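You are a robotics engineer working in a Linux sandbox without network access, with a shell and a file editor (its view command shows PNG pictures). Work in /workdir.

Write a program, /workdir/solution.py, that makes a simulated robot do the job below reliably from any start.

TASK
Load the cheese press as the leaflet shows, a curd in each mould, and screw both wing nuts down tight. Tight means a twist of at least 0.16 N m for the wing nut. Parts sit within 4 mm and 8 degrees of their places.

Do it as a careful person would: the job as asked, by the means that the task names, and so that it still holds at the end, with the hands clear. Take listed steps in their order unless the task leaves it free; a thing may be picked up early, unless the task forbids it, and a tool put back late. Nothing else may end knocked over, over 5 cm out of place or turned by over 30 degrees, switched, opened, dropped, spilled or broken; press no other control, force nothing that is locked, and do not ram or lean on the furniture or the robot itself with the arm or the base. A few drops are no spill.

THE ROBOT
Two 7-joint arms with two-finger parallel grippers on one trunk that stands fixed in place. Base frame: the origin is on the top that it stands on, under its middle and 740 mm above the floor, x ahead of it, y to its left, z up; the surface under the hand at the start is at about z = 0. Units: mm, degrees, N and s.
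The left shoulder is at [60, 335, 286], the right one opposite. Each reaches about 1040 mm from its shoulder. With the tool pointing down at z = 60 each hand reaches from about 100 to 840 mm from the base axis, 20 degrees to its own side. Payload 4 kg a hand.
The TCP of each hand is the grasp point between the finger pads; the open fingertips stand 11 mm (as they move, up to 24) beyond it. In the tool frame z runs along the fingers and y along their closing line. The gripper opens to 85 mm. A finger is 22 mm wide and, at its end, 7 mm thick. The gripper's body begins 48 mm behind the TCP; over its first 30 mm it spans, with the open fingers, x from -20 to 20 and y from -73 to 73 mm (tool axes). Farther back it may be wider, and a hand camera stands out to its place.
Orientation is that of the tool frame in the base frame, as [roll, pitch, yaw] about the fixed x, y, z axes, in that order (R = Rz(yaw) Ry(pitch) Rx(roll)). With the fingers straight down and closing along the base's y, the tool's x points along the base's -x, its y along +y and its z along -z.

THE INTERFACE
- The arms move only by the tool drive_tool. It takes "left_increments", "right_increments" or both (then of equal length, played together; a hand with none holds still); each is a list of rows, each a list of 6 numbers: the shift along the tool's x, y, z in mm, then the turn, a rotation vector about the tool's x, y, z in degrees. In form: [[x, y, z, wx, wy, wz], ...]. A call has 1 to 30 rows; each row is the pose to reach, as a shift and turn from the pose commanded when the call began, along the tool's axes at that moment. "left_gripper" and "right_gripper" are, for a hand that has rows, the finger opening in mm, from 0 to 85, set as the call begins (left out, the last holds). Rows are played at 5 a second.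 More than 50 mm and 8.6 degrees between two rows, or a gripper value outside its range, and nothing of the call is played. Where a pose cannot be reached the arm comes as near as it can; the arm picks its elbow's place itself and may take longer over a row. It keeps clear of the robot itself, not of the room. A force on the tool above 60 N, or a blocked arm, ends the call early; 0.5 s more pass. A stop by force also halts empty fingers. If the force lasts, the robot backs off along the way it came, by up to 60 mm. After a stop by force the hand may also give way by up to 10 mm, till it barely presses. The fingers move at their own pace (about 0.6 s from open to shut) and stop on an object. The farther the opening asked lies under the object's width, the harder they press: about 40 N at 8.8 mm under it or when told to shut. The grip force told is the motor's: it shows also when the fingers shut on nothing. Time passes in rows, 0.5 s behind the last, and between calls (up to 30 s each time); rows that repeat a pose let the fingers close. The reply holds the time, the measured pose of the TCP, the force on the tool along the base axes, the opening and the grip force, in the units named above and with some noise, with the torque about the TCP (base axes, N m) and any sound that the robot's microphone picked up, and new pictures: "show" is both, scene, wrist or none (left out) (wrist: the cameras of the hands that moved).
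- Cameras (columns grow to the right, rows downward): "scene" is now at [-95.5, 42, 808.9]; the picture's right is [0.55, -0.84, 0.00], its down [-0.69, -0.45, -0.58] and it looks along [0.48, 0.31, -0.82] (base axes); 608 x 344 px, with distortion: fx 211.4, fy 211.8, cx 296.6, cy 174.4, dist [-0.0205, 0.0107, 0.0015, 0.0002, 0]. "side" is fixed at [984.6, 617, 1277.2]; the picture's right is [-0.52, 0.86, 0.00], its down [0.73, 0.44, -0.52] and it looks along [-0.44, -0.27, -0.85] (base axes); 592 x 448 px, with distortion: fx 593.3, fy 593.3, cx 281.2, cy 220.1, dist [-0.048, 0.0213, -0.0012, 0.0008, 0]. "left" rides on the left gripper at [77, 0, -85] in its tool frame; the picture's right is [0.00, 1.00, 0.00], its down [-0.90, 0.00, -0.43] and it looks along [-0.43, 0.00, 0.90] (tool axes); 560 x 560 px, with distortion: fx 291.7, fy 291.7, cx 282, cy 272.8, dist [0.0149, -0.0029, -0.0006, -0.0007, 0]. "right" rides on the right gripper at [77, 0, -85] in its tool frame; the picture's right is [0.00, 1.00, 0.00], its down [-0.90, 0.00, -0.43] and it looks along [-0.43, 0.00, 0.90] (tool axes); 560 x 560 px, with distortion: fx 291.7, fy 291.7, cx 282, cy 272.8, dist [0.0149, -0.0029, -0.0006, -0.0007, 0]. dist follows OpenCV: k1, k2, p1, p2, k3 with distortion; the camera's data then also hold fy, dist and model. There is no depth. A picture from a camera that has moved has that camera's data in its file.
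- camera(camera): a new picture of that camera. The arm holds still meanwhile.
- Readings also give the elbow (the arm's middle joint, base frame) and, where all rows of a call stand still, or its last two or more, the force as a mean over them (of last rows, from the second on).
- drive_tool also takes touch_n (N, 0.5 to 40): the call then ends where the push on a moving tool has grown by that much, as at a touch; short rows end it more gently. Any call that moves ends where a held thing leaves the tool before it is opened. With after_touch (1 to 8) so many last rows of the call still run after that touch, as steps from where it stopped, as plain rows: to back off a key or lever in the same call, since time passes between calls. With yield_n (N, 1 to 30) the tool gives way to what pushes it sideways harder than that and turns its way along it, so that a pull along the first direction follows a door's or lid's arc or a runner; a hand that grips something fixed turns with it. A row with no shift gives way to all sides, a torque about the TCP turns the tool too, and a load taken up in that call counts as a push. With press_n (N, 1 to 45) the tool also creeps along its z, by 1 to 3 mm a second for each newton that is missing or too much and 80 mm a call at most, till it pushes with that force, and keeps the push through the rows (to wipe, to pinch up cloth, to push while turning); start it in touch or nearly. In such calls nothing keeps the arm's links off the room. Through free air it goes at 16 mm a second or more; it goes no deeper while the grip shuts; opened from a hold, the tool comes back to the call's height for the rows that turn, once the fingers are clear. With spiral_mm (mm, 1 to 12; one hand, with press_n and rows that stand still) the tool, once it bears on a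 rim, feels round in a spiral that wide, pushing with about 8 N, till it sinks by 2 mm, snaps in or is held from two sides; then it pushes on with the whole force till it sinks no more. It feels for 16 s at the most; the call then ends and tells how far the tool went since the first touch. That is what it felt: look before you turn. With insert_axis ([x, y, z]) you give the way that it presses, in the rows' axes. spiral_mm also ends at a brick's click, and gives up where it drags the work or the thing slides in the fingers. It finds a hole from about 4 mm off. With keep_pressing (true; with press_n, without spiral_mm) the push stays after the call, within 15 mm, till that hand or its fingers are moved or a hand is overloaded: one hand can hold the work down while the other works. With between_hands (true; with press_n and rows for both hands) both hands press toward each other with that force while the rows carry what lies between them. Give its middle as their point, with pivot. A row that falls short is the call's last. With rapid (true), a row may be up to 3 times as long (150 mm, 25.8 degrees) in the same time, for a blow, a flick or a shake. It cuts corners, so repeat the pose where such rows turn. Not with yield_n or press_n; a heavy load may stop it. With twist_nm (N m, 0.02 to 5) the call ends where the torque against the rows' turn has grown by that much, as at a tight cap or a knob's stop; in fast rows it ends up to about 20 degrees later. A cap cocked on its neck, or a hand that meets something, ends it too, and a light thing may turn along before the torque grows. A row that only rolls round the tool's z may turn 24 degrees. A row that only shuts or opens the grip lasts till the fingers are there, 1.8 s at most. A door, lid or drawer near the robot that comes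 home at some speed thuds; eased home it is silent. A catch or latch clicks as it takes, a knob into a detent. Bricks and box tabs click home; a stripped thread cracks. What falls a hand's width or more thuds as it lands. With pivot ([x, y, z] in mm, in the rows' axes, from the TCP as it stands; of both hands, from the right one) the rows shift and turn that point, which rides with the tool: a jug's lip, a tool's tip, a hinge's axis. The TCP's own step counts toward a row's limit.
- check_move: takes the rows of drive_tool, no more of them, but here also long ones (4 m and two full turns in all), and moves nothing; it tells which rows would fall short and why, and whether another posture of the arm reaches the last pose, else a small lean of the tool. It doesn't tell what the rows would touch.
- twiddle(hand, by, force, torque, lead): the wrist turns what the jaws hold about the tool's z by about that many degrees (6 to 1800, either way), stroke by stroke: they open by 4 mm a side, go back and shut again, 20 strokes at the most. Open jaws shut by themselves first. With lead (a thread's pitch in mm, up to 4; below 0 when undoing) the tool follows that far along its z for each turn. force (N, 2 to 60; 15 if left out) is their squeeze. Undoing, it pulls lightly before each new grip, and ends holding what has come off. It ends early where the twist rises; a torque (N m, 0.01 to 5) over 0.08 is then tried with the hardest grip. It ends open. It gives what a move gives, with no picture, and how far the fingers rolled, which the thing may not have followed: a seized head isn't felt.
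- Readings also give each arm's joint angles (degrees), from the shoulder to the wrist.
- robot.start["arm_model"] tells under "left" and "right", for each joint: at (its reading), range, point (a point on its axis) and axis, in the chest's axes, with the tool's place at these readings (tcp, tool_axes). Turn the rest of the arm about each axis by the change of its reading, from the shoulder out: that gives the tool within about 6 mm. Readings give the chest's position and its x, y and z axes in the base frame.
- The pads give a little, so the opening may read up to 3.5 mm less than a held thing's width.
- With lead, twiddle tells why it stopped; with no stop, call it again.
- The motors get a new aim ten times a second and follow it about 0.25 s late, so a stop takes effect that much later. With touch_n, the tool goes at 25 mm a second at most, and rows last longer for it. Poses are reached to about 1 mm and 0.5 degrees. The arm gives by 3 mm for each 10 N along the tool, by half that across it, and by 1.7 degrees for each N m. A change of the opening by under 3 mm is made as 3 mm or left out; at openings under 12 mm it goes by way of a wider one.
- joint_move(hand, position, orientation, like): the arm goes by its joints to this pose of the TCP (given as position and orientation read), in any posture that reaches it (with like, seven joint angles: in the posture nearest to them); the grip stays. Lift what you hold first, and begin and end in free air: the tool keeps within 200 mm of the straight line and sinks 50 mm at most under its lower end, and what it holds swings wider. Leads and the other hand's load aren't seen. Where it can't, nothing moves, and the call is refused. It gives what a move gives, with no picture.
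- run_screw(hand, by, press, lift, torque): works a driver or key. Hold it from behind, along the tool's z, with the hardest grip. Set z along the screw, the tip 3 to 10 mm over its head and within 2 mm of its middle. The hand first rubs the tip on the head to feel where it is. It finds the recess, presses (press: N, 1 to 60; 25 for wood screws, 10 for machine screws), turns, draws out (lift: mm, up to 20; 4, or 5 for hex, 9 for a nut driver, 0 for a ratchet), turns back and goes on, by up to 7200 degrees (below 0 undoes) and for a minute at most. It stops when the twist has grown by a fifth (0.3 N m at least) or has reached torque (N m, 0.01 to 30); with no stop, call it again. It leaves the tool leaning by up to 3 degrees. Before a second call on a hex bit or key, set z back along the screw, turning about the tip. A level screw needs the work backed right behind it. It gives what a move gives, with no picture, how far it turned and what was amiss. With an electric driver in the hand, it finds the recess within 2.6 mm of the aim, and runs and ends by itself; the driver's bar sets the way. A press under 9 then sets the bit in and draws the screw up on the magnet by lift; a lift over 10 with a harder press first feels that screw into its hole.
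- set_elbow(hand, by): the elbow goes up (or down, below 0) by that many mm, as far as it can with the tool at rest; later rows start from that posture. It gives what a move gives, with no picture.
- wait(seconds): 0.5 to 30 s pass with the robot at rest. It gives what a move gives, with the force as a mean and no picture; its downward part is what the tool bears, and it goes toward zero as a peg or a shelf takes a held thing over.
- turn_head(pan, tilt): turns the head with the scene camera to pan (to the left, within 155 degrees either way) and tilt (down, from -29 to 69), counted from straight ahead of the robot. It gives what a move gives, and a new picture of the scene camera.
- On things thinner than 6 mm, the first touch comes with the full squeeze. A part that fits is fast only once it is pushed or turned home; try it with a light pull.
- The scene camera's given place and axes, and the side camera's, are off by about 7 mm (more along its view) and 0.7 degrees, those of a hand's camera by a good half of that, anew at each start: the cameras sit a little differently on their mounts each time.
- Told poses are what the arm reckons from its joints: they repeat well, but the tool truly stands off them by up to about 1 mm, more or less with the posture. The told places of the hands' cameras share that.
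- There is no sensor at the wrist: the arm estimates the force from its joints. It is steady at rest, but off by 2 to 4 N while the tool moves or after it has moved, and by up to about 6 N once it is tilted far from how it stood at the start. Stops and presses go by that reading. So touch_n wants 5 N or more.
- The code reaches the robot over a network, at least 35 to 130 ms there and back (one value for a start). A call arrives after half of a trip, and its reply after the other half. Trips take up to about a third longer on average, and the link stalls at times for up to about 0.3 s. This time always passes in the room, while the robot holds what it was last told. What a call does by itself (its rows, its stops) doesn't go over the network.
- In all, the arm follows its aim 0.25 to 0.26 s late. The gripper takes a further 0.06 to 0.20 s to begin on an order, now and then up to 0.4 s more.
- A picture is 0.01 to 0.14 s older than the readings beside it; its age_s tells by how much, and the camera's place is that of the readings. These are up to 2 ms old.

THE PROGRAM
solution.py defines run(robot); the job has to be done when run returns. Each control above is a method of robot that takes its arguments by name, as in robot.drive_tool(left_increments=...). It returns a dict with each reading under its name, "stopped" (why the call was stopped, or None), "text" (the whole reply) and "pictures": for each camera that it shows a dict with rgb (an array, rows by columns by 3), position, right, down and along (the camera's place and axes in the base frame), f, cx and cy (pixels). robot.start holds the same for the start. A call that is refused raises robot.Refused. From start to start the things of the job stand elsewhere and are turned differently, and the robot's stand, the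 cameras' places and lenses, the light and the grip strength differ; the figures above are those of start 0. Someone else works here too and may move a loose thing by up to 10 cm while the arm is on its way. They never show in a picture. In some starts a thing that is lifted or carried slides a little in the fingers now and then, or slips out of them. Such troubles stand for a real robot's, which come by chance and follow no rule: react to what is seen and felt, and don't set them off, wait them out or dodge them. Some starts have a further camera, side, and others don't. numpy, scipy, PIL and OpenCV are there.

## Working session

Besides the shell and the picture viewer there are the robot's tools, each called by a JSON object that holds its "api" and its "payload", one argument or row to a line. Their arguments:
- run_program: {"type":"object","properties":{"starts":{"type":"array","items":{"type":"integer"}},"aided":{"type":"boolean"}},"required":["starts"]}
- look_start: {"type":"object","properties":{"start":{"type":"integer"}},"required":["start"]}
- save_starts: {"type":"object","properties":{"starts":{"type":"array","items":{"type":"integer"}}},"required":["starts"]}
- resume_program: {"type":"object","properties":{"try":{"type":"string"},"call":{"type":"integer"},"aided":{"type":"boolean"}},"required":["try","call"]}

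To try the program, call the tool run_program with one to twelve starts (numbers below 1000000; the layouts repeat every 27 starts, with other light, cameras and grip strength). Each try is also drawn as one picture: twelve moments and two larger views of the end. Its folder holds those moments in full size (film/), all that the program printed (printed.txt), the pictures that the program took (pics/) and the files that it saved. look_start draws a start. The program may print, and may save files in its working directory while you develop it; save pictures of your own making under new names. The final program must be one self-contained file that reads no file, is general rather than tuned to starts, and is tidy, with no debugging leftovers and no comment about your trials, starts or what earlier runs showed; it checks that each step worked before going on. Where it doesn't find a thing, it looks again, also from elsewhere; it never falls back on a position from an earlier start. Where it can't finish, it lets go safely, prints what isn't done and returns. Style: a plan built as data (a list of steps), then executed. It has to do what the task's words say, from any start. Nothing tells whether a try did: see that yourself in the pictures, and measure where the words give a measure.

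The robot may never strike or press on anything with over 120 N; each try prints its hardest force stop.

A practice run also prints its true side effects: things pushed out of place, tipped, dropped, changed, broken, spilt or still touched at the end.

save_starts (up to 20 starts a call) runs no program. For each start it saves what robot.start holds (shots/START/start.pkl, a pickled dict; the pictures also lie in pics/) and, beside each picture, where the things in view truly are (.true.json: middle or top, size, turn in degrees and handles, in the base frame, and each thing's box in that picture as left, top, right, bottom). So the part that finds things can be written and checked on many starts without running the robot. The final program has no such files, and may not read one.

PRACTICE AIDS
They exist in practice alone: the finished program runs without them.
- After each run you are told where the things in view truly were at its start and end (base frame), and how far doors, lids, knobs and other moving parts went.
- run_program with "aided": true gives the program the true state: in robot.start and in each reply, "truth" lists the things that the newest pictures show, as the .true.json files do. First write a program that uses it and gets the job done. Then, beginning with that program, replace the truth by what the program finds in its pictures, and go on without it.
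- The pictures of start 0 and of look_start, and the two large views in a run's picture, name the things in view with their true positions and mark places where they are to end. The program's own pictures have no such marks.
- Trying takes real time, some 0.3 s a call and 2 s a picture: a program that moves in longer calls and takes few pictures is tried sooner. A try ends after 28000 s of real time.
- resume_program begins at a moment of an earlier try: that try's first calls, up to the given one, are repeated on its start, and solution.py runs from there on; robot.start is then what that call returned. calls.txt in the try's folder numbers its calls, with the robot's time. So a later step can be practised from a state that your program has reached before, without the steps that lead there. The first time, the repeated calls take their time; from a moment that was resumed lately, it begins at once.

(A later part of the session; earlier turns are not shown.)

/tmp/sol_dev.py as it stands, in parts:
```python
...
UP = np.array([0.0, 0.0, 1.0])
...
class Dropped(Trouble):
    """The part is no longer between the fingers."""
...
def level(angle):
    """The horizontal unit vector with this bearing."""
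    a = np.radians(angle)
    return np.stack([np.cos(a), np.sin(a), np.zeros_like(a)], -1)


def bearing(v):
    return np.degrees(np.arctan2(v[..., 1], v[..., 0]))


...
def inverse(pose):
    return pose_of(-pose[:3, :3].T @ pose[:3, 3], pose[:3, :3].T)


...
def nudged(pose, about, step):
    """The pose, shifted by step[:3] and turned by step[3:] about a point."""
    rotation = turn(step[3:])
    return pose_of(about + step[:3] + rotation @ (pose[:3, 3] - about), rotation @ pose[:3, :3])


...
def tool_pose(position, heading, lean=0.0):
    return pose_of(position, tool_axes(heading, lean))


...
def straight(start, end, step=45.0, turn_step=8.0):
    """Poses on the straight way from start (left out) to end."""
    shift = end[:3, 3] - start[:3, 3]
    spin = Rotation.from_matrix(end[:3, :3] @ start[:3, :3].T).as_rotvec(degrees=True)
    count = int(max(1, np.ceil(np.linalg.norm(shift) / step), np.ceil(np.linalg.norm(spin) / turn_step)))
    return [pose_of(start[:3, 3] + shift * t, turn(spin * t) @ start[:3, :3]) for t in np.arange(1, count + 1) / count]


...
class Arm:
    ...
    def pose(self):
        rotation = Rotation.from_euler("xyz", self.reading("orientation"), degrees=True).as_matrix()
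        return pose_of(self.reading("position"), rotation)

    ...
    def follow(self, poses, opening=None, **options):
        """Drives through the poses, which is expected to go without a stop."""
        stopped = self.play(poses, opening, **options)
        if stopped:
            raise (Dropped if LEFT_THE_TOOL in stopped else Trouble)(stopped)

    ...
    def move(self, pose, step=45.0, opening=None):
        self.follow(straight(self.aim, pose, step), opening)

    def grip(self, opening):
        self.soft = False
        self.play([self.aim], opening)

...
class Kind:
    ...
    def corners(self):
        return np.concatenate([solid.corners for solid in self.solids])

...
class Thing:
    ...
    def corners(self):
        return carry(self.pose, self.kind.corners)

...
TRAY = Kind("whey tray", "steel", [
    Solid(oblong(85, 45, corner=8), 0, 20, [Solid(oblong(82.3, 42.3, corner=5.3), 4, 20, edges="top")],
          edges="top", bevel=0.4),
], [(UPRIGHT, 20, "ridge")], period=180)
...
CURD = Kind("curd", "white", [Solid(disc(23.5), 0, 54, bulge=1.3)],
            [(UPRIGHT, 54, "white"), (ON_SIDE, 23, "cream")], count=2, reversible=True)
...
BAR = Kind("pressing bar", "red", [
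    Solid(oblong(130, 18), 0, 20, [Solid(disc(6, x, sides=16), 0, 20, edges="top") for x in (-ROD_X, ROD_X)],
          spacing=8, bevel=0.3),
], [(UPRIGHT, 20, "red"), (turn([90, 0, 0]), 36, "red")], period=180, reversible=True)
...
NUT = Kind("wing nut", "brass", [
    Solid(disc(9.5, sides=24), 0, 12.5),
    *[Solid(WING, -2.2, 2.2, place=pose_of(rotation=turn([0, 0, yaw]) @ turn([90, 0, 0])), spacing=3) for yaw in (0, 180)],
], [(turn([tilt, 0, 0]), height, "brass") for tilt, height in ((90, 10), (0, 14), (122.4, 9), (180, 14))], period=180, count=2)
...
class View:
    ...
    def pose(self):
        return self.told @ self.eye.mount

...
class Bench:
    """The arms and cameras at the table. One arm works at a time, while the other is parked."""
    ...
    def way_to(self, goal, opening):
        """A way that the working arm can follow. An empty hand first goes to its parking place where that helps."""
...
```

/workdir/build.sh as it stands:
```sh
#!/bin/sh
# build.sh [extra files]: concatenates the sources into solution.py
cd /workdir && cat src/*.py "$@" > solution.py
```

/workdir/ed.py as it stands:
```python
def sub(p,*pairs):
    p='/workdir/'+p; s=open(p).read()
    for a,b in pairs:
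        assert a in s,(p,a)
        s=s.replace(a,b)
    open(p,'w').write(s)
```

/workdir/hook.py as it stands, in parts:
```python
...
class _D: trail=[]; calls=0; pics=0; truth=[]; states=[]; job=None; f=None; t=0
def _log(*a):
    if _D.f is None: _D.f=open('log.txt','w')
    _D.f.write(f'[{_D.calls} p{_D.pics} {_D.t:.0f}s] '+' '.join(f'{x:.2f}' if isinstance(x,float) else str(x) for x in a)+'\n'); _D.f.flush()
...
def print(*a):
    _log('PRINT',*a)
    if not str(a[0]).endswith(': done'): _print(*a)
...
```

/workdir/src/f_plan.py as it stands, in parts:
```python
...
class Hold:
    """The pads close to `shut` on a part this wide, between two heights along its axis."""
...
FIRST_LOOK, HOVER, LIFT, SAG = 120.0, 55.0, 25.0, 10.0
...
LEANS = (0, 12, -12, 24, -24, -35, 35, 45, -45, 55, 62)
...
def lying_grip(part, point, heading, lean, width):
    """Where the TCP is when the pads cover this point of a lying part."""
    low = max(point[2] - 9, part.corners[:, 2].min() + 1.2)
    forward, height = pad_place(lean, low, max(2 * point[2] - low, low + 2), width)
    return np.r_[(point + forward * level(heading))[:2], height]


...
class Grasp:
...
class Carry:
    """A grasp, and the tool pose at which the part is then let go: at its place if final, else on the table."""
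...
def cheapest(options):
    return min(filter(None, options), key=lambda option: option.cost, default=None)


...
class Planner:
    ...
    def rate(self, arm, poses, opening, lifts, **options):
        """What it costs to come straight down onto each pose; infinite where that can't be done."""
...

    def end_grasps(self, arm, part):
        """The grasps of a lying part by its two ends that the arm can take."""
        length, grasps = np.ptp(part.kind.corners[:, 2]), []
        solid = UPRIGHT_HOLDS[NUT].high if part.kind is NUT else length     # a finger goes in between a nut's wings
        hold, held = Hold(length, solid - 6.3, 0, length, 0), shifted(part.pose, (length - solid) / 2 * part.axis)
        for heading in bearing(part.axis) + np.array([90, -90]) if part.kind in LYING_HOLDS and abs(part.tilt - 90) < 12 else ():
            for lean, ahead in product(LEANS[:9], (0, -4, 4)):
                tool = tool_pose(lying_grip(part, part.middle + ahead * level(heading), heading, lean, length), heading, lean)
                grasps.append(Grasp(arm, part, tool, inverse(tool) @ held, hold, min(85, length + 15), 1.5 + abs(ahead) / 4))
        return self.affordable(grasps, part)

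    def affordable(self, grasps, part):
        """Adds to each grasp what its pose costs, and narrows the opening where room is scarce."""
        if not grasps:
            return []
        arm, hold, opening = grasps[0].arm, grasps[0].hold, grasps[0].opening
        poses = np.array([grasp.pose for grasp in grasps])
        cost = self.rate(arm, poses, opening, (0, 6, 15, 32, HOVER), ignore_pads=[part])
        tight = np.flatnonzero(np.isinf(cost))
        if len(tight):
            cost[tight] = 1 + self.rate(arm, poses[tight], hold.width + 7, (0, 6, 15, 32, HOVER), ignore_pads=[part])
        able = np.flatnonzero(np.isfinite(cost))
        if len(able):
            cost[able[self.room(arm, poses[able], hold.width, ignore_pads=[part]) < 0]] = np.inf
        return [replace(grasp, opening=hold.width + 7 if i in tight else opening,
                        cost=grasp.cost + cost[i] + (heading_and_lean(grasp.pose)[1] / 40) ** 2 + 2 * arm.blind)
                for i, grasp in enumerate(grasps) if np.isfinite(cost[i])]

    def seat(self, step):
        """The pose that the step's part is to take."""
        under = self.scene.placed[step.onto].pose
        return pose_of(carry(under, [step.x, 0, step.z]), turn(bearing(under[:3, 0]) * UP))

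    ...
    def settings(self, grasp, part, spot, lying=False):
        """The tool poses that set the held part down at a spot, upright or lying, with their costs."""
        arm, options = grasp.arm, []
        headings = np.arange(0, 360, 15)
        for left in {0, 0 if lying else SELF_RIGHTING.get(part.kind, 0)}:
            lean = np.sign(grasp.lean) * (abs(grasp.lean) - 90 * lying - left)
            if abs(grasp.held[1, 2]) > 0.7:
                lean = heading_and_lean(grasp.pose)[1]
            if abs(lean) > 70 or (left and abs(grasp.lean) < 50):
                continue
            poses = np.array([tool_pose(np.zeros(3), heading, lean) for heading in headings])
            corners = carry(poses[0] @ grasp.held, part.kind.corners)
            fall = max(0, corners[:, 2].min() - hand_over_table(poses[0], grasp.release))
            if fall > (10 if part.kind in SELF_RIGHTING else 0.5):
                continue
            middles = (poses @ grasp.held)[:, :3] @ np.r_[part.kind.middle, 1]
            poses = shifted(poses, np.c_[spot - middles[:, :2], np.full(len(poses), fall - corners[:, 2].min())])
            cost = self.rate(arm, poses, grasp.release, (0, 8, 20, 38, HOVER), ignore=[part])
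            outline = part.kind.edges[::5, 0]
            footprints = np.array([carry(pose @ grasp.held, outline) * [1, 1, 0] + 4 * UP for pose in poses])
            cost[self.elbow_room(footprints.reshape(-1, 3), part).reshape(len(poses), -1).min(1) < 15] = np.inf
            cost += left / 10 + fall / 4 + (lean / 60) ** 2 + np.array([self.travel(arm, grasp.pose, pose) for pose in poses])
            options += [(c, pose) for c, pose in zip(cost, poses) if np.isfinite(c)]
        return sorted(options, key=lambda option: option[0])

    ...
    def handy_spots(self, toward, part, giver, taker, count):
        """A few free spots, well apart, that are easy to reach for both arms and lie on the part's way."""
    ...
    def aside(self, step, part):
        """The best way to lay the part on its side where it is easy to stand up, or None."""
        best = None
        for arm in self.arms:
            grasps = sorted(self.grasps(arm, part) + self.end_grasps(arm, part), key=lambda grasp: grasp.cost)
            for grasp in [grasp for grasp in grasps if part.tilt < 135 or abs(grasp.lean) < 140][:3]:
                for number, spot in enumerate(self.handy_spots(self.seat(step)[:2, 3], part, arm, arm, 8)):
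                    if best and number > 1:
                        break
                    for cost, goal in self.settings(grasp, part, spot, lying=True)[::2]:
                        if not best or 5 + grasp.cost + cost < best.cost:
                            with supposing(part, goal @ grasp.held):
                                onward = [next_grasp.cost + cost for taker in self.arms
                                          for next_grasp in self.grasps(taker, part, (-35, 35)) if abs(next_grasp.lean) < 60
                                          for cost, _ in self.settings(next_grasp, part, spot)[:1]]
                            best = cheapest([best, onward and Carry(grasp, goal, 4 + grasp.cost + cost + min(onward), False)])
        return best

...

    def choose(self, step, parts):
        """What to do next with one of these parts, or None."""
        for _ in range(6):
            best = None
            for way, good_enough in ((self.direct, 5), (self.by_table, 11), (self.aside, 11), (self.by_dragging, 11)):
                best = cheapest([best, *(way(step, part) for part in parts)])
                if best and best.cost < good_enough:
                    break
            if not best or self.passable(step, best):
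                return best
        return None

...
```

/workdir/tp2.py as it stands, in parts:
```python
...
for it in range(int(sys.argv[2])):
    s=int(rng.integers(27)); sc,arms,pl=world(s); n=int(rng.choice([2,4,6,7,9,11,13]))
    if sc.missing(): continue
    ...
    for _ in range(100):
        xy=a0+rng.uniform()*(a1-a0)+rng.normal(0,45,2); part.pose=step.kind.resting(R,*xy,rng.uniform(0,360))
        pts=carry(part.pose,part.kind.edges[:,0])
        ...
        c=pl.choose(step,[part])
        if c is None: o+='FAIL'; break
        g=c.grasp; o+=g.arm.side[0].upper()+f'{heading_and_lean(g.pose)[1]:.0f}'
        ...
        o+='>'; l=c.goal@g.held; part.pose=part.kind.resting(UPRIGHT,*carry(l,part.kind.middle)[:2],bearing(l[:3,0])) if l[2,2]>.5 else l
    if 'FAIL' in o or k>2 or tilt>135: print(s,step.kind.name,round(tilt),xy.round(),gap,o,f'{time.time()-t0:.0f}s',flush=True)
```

```bash
cd /workdir && ls runs | wc -l; for f in runs/02[0-4]*/log.txt runs/03[23789]*/log.txt; do awk -v r=$f '/PRINT/{p=$0; sub(/.*PRINT/,"",p); n=1} / search /&&n{s=$0; match(s,/ttilt [0-9]+/); print substr(r,6,12), p, "|", substr(s,RSTART,RLENGTH); n=0}' $f; done | grep -v "not where it was" | sed -E 's/fit the (first |second )?//; s/stopped in row [0-9]+ \([a-z ]+\)://; s/; the comm.*\|/ |/' | cut -c1-110 | uniq | head -80; ls runs/02[0-4]*/log.txt runs/03[23789]*/log.txt | wc -l
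```

```text
112
020_start10/  looking for the pressing bar | ttilt 0
020_start2/l  looking for the spring | ttilt 0
021_start1/l  tray:  the held thing left the tool | ttilt 0
021_start4/l  tray:  the held thing left the tool | ttilt 0
021_start4/l  looking for the mould | ttilt 0
021_start4/l  second curd:  the held thing left the tool | ttilt 0
021_start7/l  looking for the mould | ttilt 0
021_start7/l  looking for the wing nut | ttilt 90
022_start4/l  tray:  the held thing left the tool | ttilt 0
022_start41/  bar:  the held thing left the tool | ttilt 0
022_start7/l  looking for the whey tray | ttilt 0
023_start55/  curd: it does not sit at its place | 
023_start59/  mould:  the held thing left the tool | ttilt 98
023_start59/  curd: it does not sit at its place | ttilt 0
023_start59/  curd: no hand can take it as it lies | ttilt 0
023_start59/  curd: it does not sit at its place | ttilt 0
023_start59/  curd:  the held thing left the tool | ttilt 0
023_start65/  tighten the first wing nut: it does not come tight | ttilt 122
024_start44/  mould:  the held thing left the tool | ttilt 0
024_start45/  bar: it does not sit at its place | ttilt 4
024_start46/  mould:  the held thing left the tool | ttilt 90
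024_start47/  wing nut: the fingers did not get hold of it | ttilt 90
024_start48/  curd:  the held thing left the tool | ttilt 0
024_start51/  washer: the fingers did not get hold of it | ttilt 0
032_start68/  follower:  the held thing left the tool | ttilt 0
032_start68/  bar:  the held thing left the tool | ttilt 0
032_start68/  wing nut: it slipped out of the fingers | ttilt 122
032_start77/  washer: the fingers did not get hold of it | ttilt 0
032_start79/  curd: it slipped out of the fingers | ttilt 0
033_start84/  mould:  the held thing left the tool | ttilt 90
033_start88/  wing nut: the fingers did not get hold of it | ttilt 90
033_start90/  wing nut: the fingers did not get hold of it | ttilt 90
037_start100  curd: the fingers did not get hold of it | ttilt 0
037_start59/  wing nut:  the held thing left the tool | ttilt 122
037_start83/  tray:  the held thing left the tool | ttilt 0
037_start84/  spring: it slipped out of the fingers | ttilt 0
037_start88/  mould:  the held thing left the tool | ttilt 12
037_start88/  wing nut:  the held thing left the tool | ttilt 90
038_start101  bar: it does not sit at its place | ttilt 0
038_start114  curd:  the held thing left the tool | ttilt 90
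038_start114  bar: the fingers did not get hold of it | ttilt 0
038_start98/  mould:  the held thing left the tool | ttilt 0
038_start98/  curd: it does not sit at its place | 
038_start99/  curd: the fingers did not get hold of it | ttilt 0
038_start99/  curd: it slipped out of the fingers | ttilt 15
039_start108  tray: it slipped out of the fingers | ttilt 0
039_start108  mould:  the held thing left the tool | ttilt 0
039_start108  mould: it slipped out of the fingers | ttilt 0
039_start108  follower:  the held thing left the tool | ttilt 0
039_start108  wing nut:  the held thing left the tool | ttilt 90
039_start109  wing nut:  the held thing left the tool | ttilt 122
039_start109  wing nut: it slipped out of the fingers | ttilt 122
039_start109  wing nut: no hand can take it as it lies | ttilt 122
039_start111  spring: it slipped out of the fingers | ttilt 0
039_start111  washer:  the held thing left the tool | ttilt 0
039_start115  curd:  the held thing left the tool | ttilt 0
039_start115  wing nut: it slipped out of the fingers | ttilt 0
039_start116  tray: the fingers did not get hold of it | ttilt 0
039_start48/  bar: the fingers did not get hold of it | ttilt 0
039_start98/  tray:  the held thing left the tool | ttilt 0
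039_start98/  wing nut:  the held thing left the tool | ttilt 90
68
```

```bash
cd /workdir; python3 - <<'E'
import glob,re
for f in sorted(glob.glob('runs/02[1-4]*/log.txt')+glob.glob('runs/03[23789]*/log.txt')):
    t0=None; last=None
    for l in open(f):
        m=re.match(r'\[(\d+) p\d+ (\d+)s\]',l)
        if not m: continue
        if ' picked ' in l: t0=int(m[2]); c0=int(m[1]); hold=0
        if ' hold ' in l: hold=1
        if 'left the tool' in l and ' stop ' in l: last=(int(m[2]),int(m[1]),l.split(' z ')[-1].strip())
        if 'PRINT' in l and ('left the tool' in l or 'slipped' in l) and t0:
            print(f[5:17],l.split('PRINT')[1].split(':')[0][-14:],int(m[2])-t0,'s calls',int(m[1])-c0,last and last[1]>c0 and last[2],'over press' if hold else '')
E
```

```text
021_start1/l  tray 4 s calls 2 [350.0, 113.3] 
021_start4/l  tray 1 s calls 2 [113.7, 349.7] 
021_start4/l  second curd 2 s calls 2 [351.0, 120.7] 
022_start4/l  second curd 5 s calls 3 [349.8, 187.3] 
022_start41/  bar 36 s calls 32 [350.0, 48.1] over press
023_start59/ e second mould 4 s calls 2 [350.0, 149.5] 
023_start59/ he second curd 228 s calls 149 [350.2, 194.3] over press
024_start44/ he first mould 2 s calls 1 [90.2, 349.3] 
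024_start46/ he first mould 4 s calls 3 [156.8, 349.8] 
024_start48/ the first curd 1 s calls 1 [74.6, 349.7] 
024_start48/ he second curd 1 s calls 1 [87.4, 349.7] 
032_start68/ first follower 3 s calls 3 [350.1, 108.4] 
032_start68/  fit the bar 2 s calls 3 [349.9, 85.6] 
032_start68/ first wing nut 1 s calls 1 False 
032_start79/ the first curd 0 s calls 1 [78.9, 350.2] 
033_start84/ e second mould 5 s calls 3 [138.2, 349.4] 
037_start59/ econd wing nut 2 s calls 3 [71.2, 349.9] 
037_start83/  fit the tray 3 s calls 3 [350.4, 120.9] 
037_start84/ e first spring 1 s calls 1 [70.6, 350.0] 
037_start88/ e second mould 4 s calls 3 [349.5, 140.3] 
037_start88/ econd wing nut 3 s calls 3 [350.0, 70.6] 
038_start114 he second curd 7 s calls 5 [127.0, 349.7] 
038_start98/ e second mould 3 s calls 3 [140.6, 349.5] 
038_start99/ he second curd 3 s calls 3 [97.6, 350.1] 
039_start108  fit the tray 2 s calls 1 [55.6, 350.0] 
039_start108 he first mould 4 s calls 3 [155.5, 350.0] 
039_start108 e second mould 2 s calls 1 [350.5, 91.1] 
039_start108 econd follower 3 s calls 3 [105.9, 350.1] 
039_start108 econd wing nut 3 s calls 3 [71.1, 349.8] 
039_start109 first wing nut 3 s calls 3 [64.2, 349.9] 
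039_start109 econd wing nut 1 s calls 1 False 
039_start111  second spring 2 s calls 1 [70.7, 350.6] 
039_start111 e first washer 3 s calls 3 [349.5, 100.2] 
039_start115 he second curd 5 s calls 5 [350.1, 121.8] 
039_start115 first wing nut 1 s calls 1 [350.2, 51.2] 
039_start98/  fit the tray 3 s calls 3 [349.7, 121.1] 
039_start98/ first wing nut 4 s calls 3 [108.1, 350.0] 
```

```bash
cd /workdir && python3 - <<'E'
from ed import sub
s=open('src/f_plan.py').read()
a=s.index("    def end_grasps"); b=s.index("    def affordable")
s=s[:a]+'''    def rough_grasps(self, arm, part):
        """The grasps of a toppled part by its outline, from any side. They serve to take it out into the open."""
        grasps = []
        for twist in range(0, 360, 30) if part.tilt >= 50 or part.kind is NUT else ():
            heading = bearing(part.axis if 30 < part.tilt < 150 else part.pose[:3, 1]) + twist
            across = (part.corners - part.middle) @ level(heading - 90)
            width, middle = np.ptp(across), part.middle + (across.min() + across.max()) / 2 * level(heading - 90)
            hold, options = Hold(width, width - 6 if part.kind is CURD else 0, 0, 0, 0), []
            for lean, ahead in product(LEANS[:9], (0, -4, 4)) if width < 76 else ():
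                tool = tool_pose(lying_grip(part, middle + ahead * level(heading), heading, lean, width), heading, lean)
                cost = (4 if twist % 90 else 1.5) + abs(ahead) / 4
                options.append(Grasp(arm, part, tool, inverse(tool) @ part.pose, hold, min(85, width + 15), cost))
            grasps += self.affordable(options, part)
        return grasps

'''+s[b:]
open('src/f_plan.py','w').write(s)
sub('src/f_plan.py',("self.end_grasps(","self.rough_grasps("),("if abs(grasp.held[1, 2]) > 0.7:","if abs(grasp.held[1, 2]) > 0.3:"))
E
sed -i 's/n=int(rng.choice(\[2,4,6,7,9,11,13\]))/n=int(rng.choice([2,4,6,9,11,13,13]))/; s/xy=a0+rng.uniform()\*(a1-a0)/xy=a0+rng.uniform(0,.5)*(a1-a0)/' tp2.py
(for s in 11 12; do timeout 560 python3 tp2.py $s 110 > /tmp/tp2_$s.txt 2>&1 & sleep 2; done; wait); cat /tmp/tp2_1[12].txt | awk '/FAIL/||!/ 180 /||/follower/'
```

```text
5 follower 180 [419.  54.] (37, 'press base') R-45>R-35>R0 8s
5 follower 180 [434.  71.] (42, 'press base') R-45>R-24>R0 8s
9 follower 180 [363. -61.] (1, 'press base') L-45>L-45>L0 9s
6 follower 180 [531. -95.] (2, 'wing nut') R-45>R45>L0 8s
1 follower 180 [ 452. -124.] (47, 'press base') L45>L-35>L0 8s
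11 wing nut 122 [ 875. -204.] (11, 'peg board') FAIL 1s
0 follower 180 [510. 202.] (37, 'leaflet') L-45>L-35>L0 7s
24 follower 180 [ 451. -225.] (3, 'leaflet') L-45>L-35>L0 7s
4 wing nut 122 [ 294. -128.] (21, 'press base') FAIL 4s
24 follower 180 [ 506. -153.] (60, 'column') L-45>L-35>L0 7s
4 follower 180 [457.  66.] (60, 'column') L-45>L-35>L0 7s
13 follower 180 [192.  30.] (33, 'pressing bar') L-45>L-35>L0 8s
3 wing nut 180 [202.  38.] (14, 'press base') FAIL 4s
3 wing nut 122 [228. 162.] (2, 'press base') FAIL 5s
24 follower 180 [ 475. -156.] (60, 'column') L-45>L-35>L0 8s
10 follower 112 [540. -20.] (8, 'spring') FAIL 7s
17 wing nut 180 [ 267. -292.] (29, 'press base') FAIL 2s
11 follower 180 [451.  80.] (41, 'press base') L-45>L45>R0 8s
5 wing nut 122 [ 903. -131.] (18, 'peg board') FAIL 1s
5 follower 180 [534. 105.] (23, 'leaflet') R45>R-45>R0 9s
1 mould 180 [540.  33.] (24, 'follower') L-45>L-45>L0 7s
3 follower 180 [422. 281.] (13, 'press base') L-45>L-35>L0 8s
```

```bash
cd /workdir && python3 - <<'E'
from ed import sub
sub('tp2.py',("        if c is None: o+='FAIL'; break","        if c is None: o+='FAIL'+str([(len(pl.grasps(a,part)),len(pl.rough_grasps(a,part))) for a in arms])+str(len(pl.shunned)); pickle.dump((s,n,part.pose),open(f'/tmp/fail_{s}_{n}_{it}.pkl','wb')); break"),("or k>2 or tilt>135","or k>2"),("[2,4,6,9,11,13,13]","[2,6,9,13,13,13]"))
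E
(for s in 21 22; do timeout 400 python3 tp2.py $s 110 > /tmp/tp2_$s.txt 2>&1 & sleep 2; done; wait); cat /tmp/tp2_2[12].txt
```

```text
6 follower 112 [427.   6.] (18, 'press base') FAIL[(0, 81), (0, 77)]0 8s
3 wing nut 122 [264. -38.] (3, 'press base') FAIL[(0, 30), (0, 3)]0 5s
11 wing nut 122 [909. -55.] (52, 'peg board') FAIL[(0, 6), (0, 19)]0 3s
0 follower 112 [393. 190.] (0, 'press base') FAIL[(0, 15), (0, 17)]0 5s
5 wing nut 122 [941.  23.] (2, 'leaflet') FAIL[(0, 0), (0, 1)]0 1s
2 wing nut 0 [ 412. -259.] (6, 'peg board') FAIL[(0, 30), (0, 11)]0 2s
24 wing nut 122 [ 387. -278.] (22, 'press base') FAIL[(0, 30), (0, 35)]0 8s
4 wing nut 122 [ 369. -228.] (4, 'leaflet') FAIL[(0, 68), (0, 25)]0 7s
9 wing nut 122 [ 343. -337.] (3, 'press base') FAIL[(0, 4), (0, 52)]0 7s
```

```bash
cd /workdir && python3 - <<'E'
from ed import sub
sub('src/f_plan.py',
("sorted(self.grasps(arm, part) + self.rough_grasps(arm, part), key","sorted(self.grasps(arm, part) or self.rough_grasps(arm, part), key"),
("    def choose(self, step, parts):",
'''    def into_the_open(self, step, part):
        """The best way to take the part, as it lies, to a spot with more room round it, or None."""
        options = []
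        for grasp in filter(None, (cheapest(self.grasps(arm, part) + self.rough_grasps(arm, part)) for arm in self.arms)):
            for spot in self.handy_spots(self.seat(step)[:2, 3], part, grasp.arm, grasp.arm, 4):
                shift = np.r_[spot - part.middle[:2], -part.corners[:, 2].min()]
                goals = np.array([nudged(grasp.pose, part.middle, np.r_[shift, yaw * UP]) for yaw in range(0, 360, 30)])
                cost = self.rate(grasp.arm, goals, grasp.release, (0, 8, 20, 38, HOVER), ignore=[part])
                if np.isfinite(cost.min()) and np.linalg.norm(shift) > 50:
                    options.append(Carry(grasp, goals[cost.argmin()], 12 + grasp.cost + cost.min(), False))
                    break
        return cheapest(options)

    def choose(self, step, parts):'''),
("""            for way, good_enough in ((self.direct, 5), (self.by_table, 11), (self.aside, 11), (self.by_dragging, 11)):
                best = cheapest([best, *(way(step, part) for part in parts)])
                if best and best.cost < good_enough:
""","""            for way in (self.direct, self.by_table, self.aside, self.by_dragging, self.into_the_open):
                best = cheapest([best, *(way(step, part) for part in parts)])
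                if best and best.cost < (5 if way == self.direct else 11):
"""))
sub('tp2.py',("or k>2:","or k>3:"))
E
(for s in 21 22; do timeout 550 python3 tp2.py $s 110 > /tmp/tp2_$s.txt 2>&1 & sleep 2; done; wait); cat /tmp/tp2_2[12].txt
```

```text
(no output)
```

```bash
cd /workdir && cat > drop.py <<'E'

_travel=Bench.travel; _dropped=set(); _rng=np.random.default_rng()
def _t(self,arm,goal,opening=None):
    g=self.grasp
    if g and _D.step not in _dropped and sys._getframe(2).f_code.co_name=='fit_part' and _rng.uniform()<(.3 if g.part.kind in(NUT,CURD) else .5):
        _dropped.add(_D.step); poses=self.way_to(goal,g.hold.width); k=int(_rng.integers(3,8)); poses=poses[:k]
        far=[p for p in poses if np.linalg.norm(p[:2,3]-goal[:2,3])>60] or poses[:1]
        tilt=_rng.uniform(0,7 if g.part.kind in(TRAY,BAR) else 22)*level(_rng.uniform(0,360)); end=nudged(far[-1],far[-1][:3,3],np.r_[0,0,0,tilt])
        arm.follow(far+straight(far[-1],end)); _log(' INJECT drop',g.part.kind.name,(arm.pose@g.held)[:3,3],tilt)
        arm.grip(g.hold.width+14); arm.move(far[-1]); arm.grip(0) if 0 else 0
        raise Dropped('injected')
    elif g: _dropped.add(_D.step) if g.part.kind is not NUT else 0
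    return _travel(self,arm,goal,opening)
Bench.travel=_t
E
python3 tp1.py 3 6 && ./build.sh hook.py drop.py && python3 -c "import solution"
```

```text
3 13s/3 tr:L12^171 mo:L12 mo:L12^50 cu:L cu:R-12 fo:L fo:L-12 ba:L sp:L12 sp:L12 wa:L-24 wa:L-12 nu:L-35>L nu:L>L-35>L
6 13s/1 tr:L12 mo:R12 mo:L cu:R cu:L12 fo:L fo:R12 ba:R-35>L12 sp:L12 sp:R-12 wa:L wa:L12 nu:L-45>R nu:L-45>R
```

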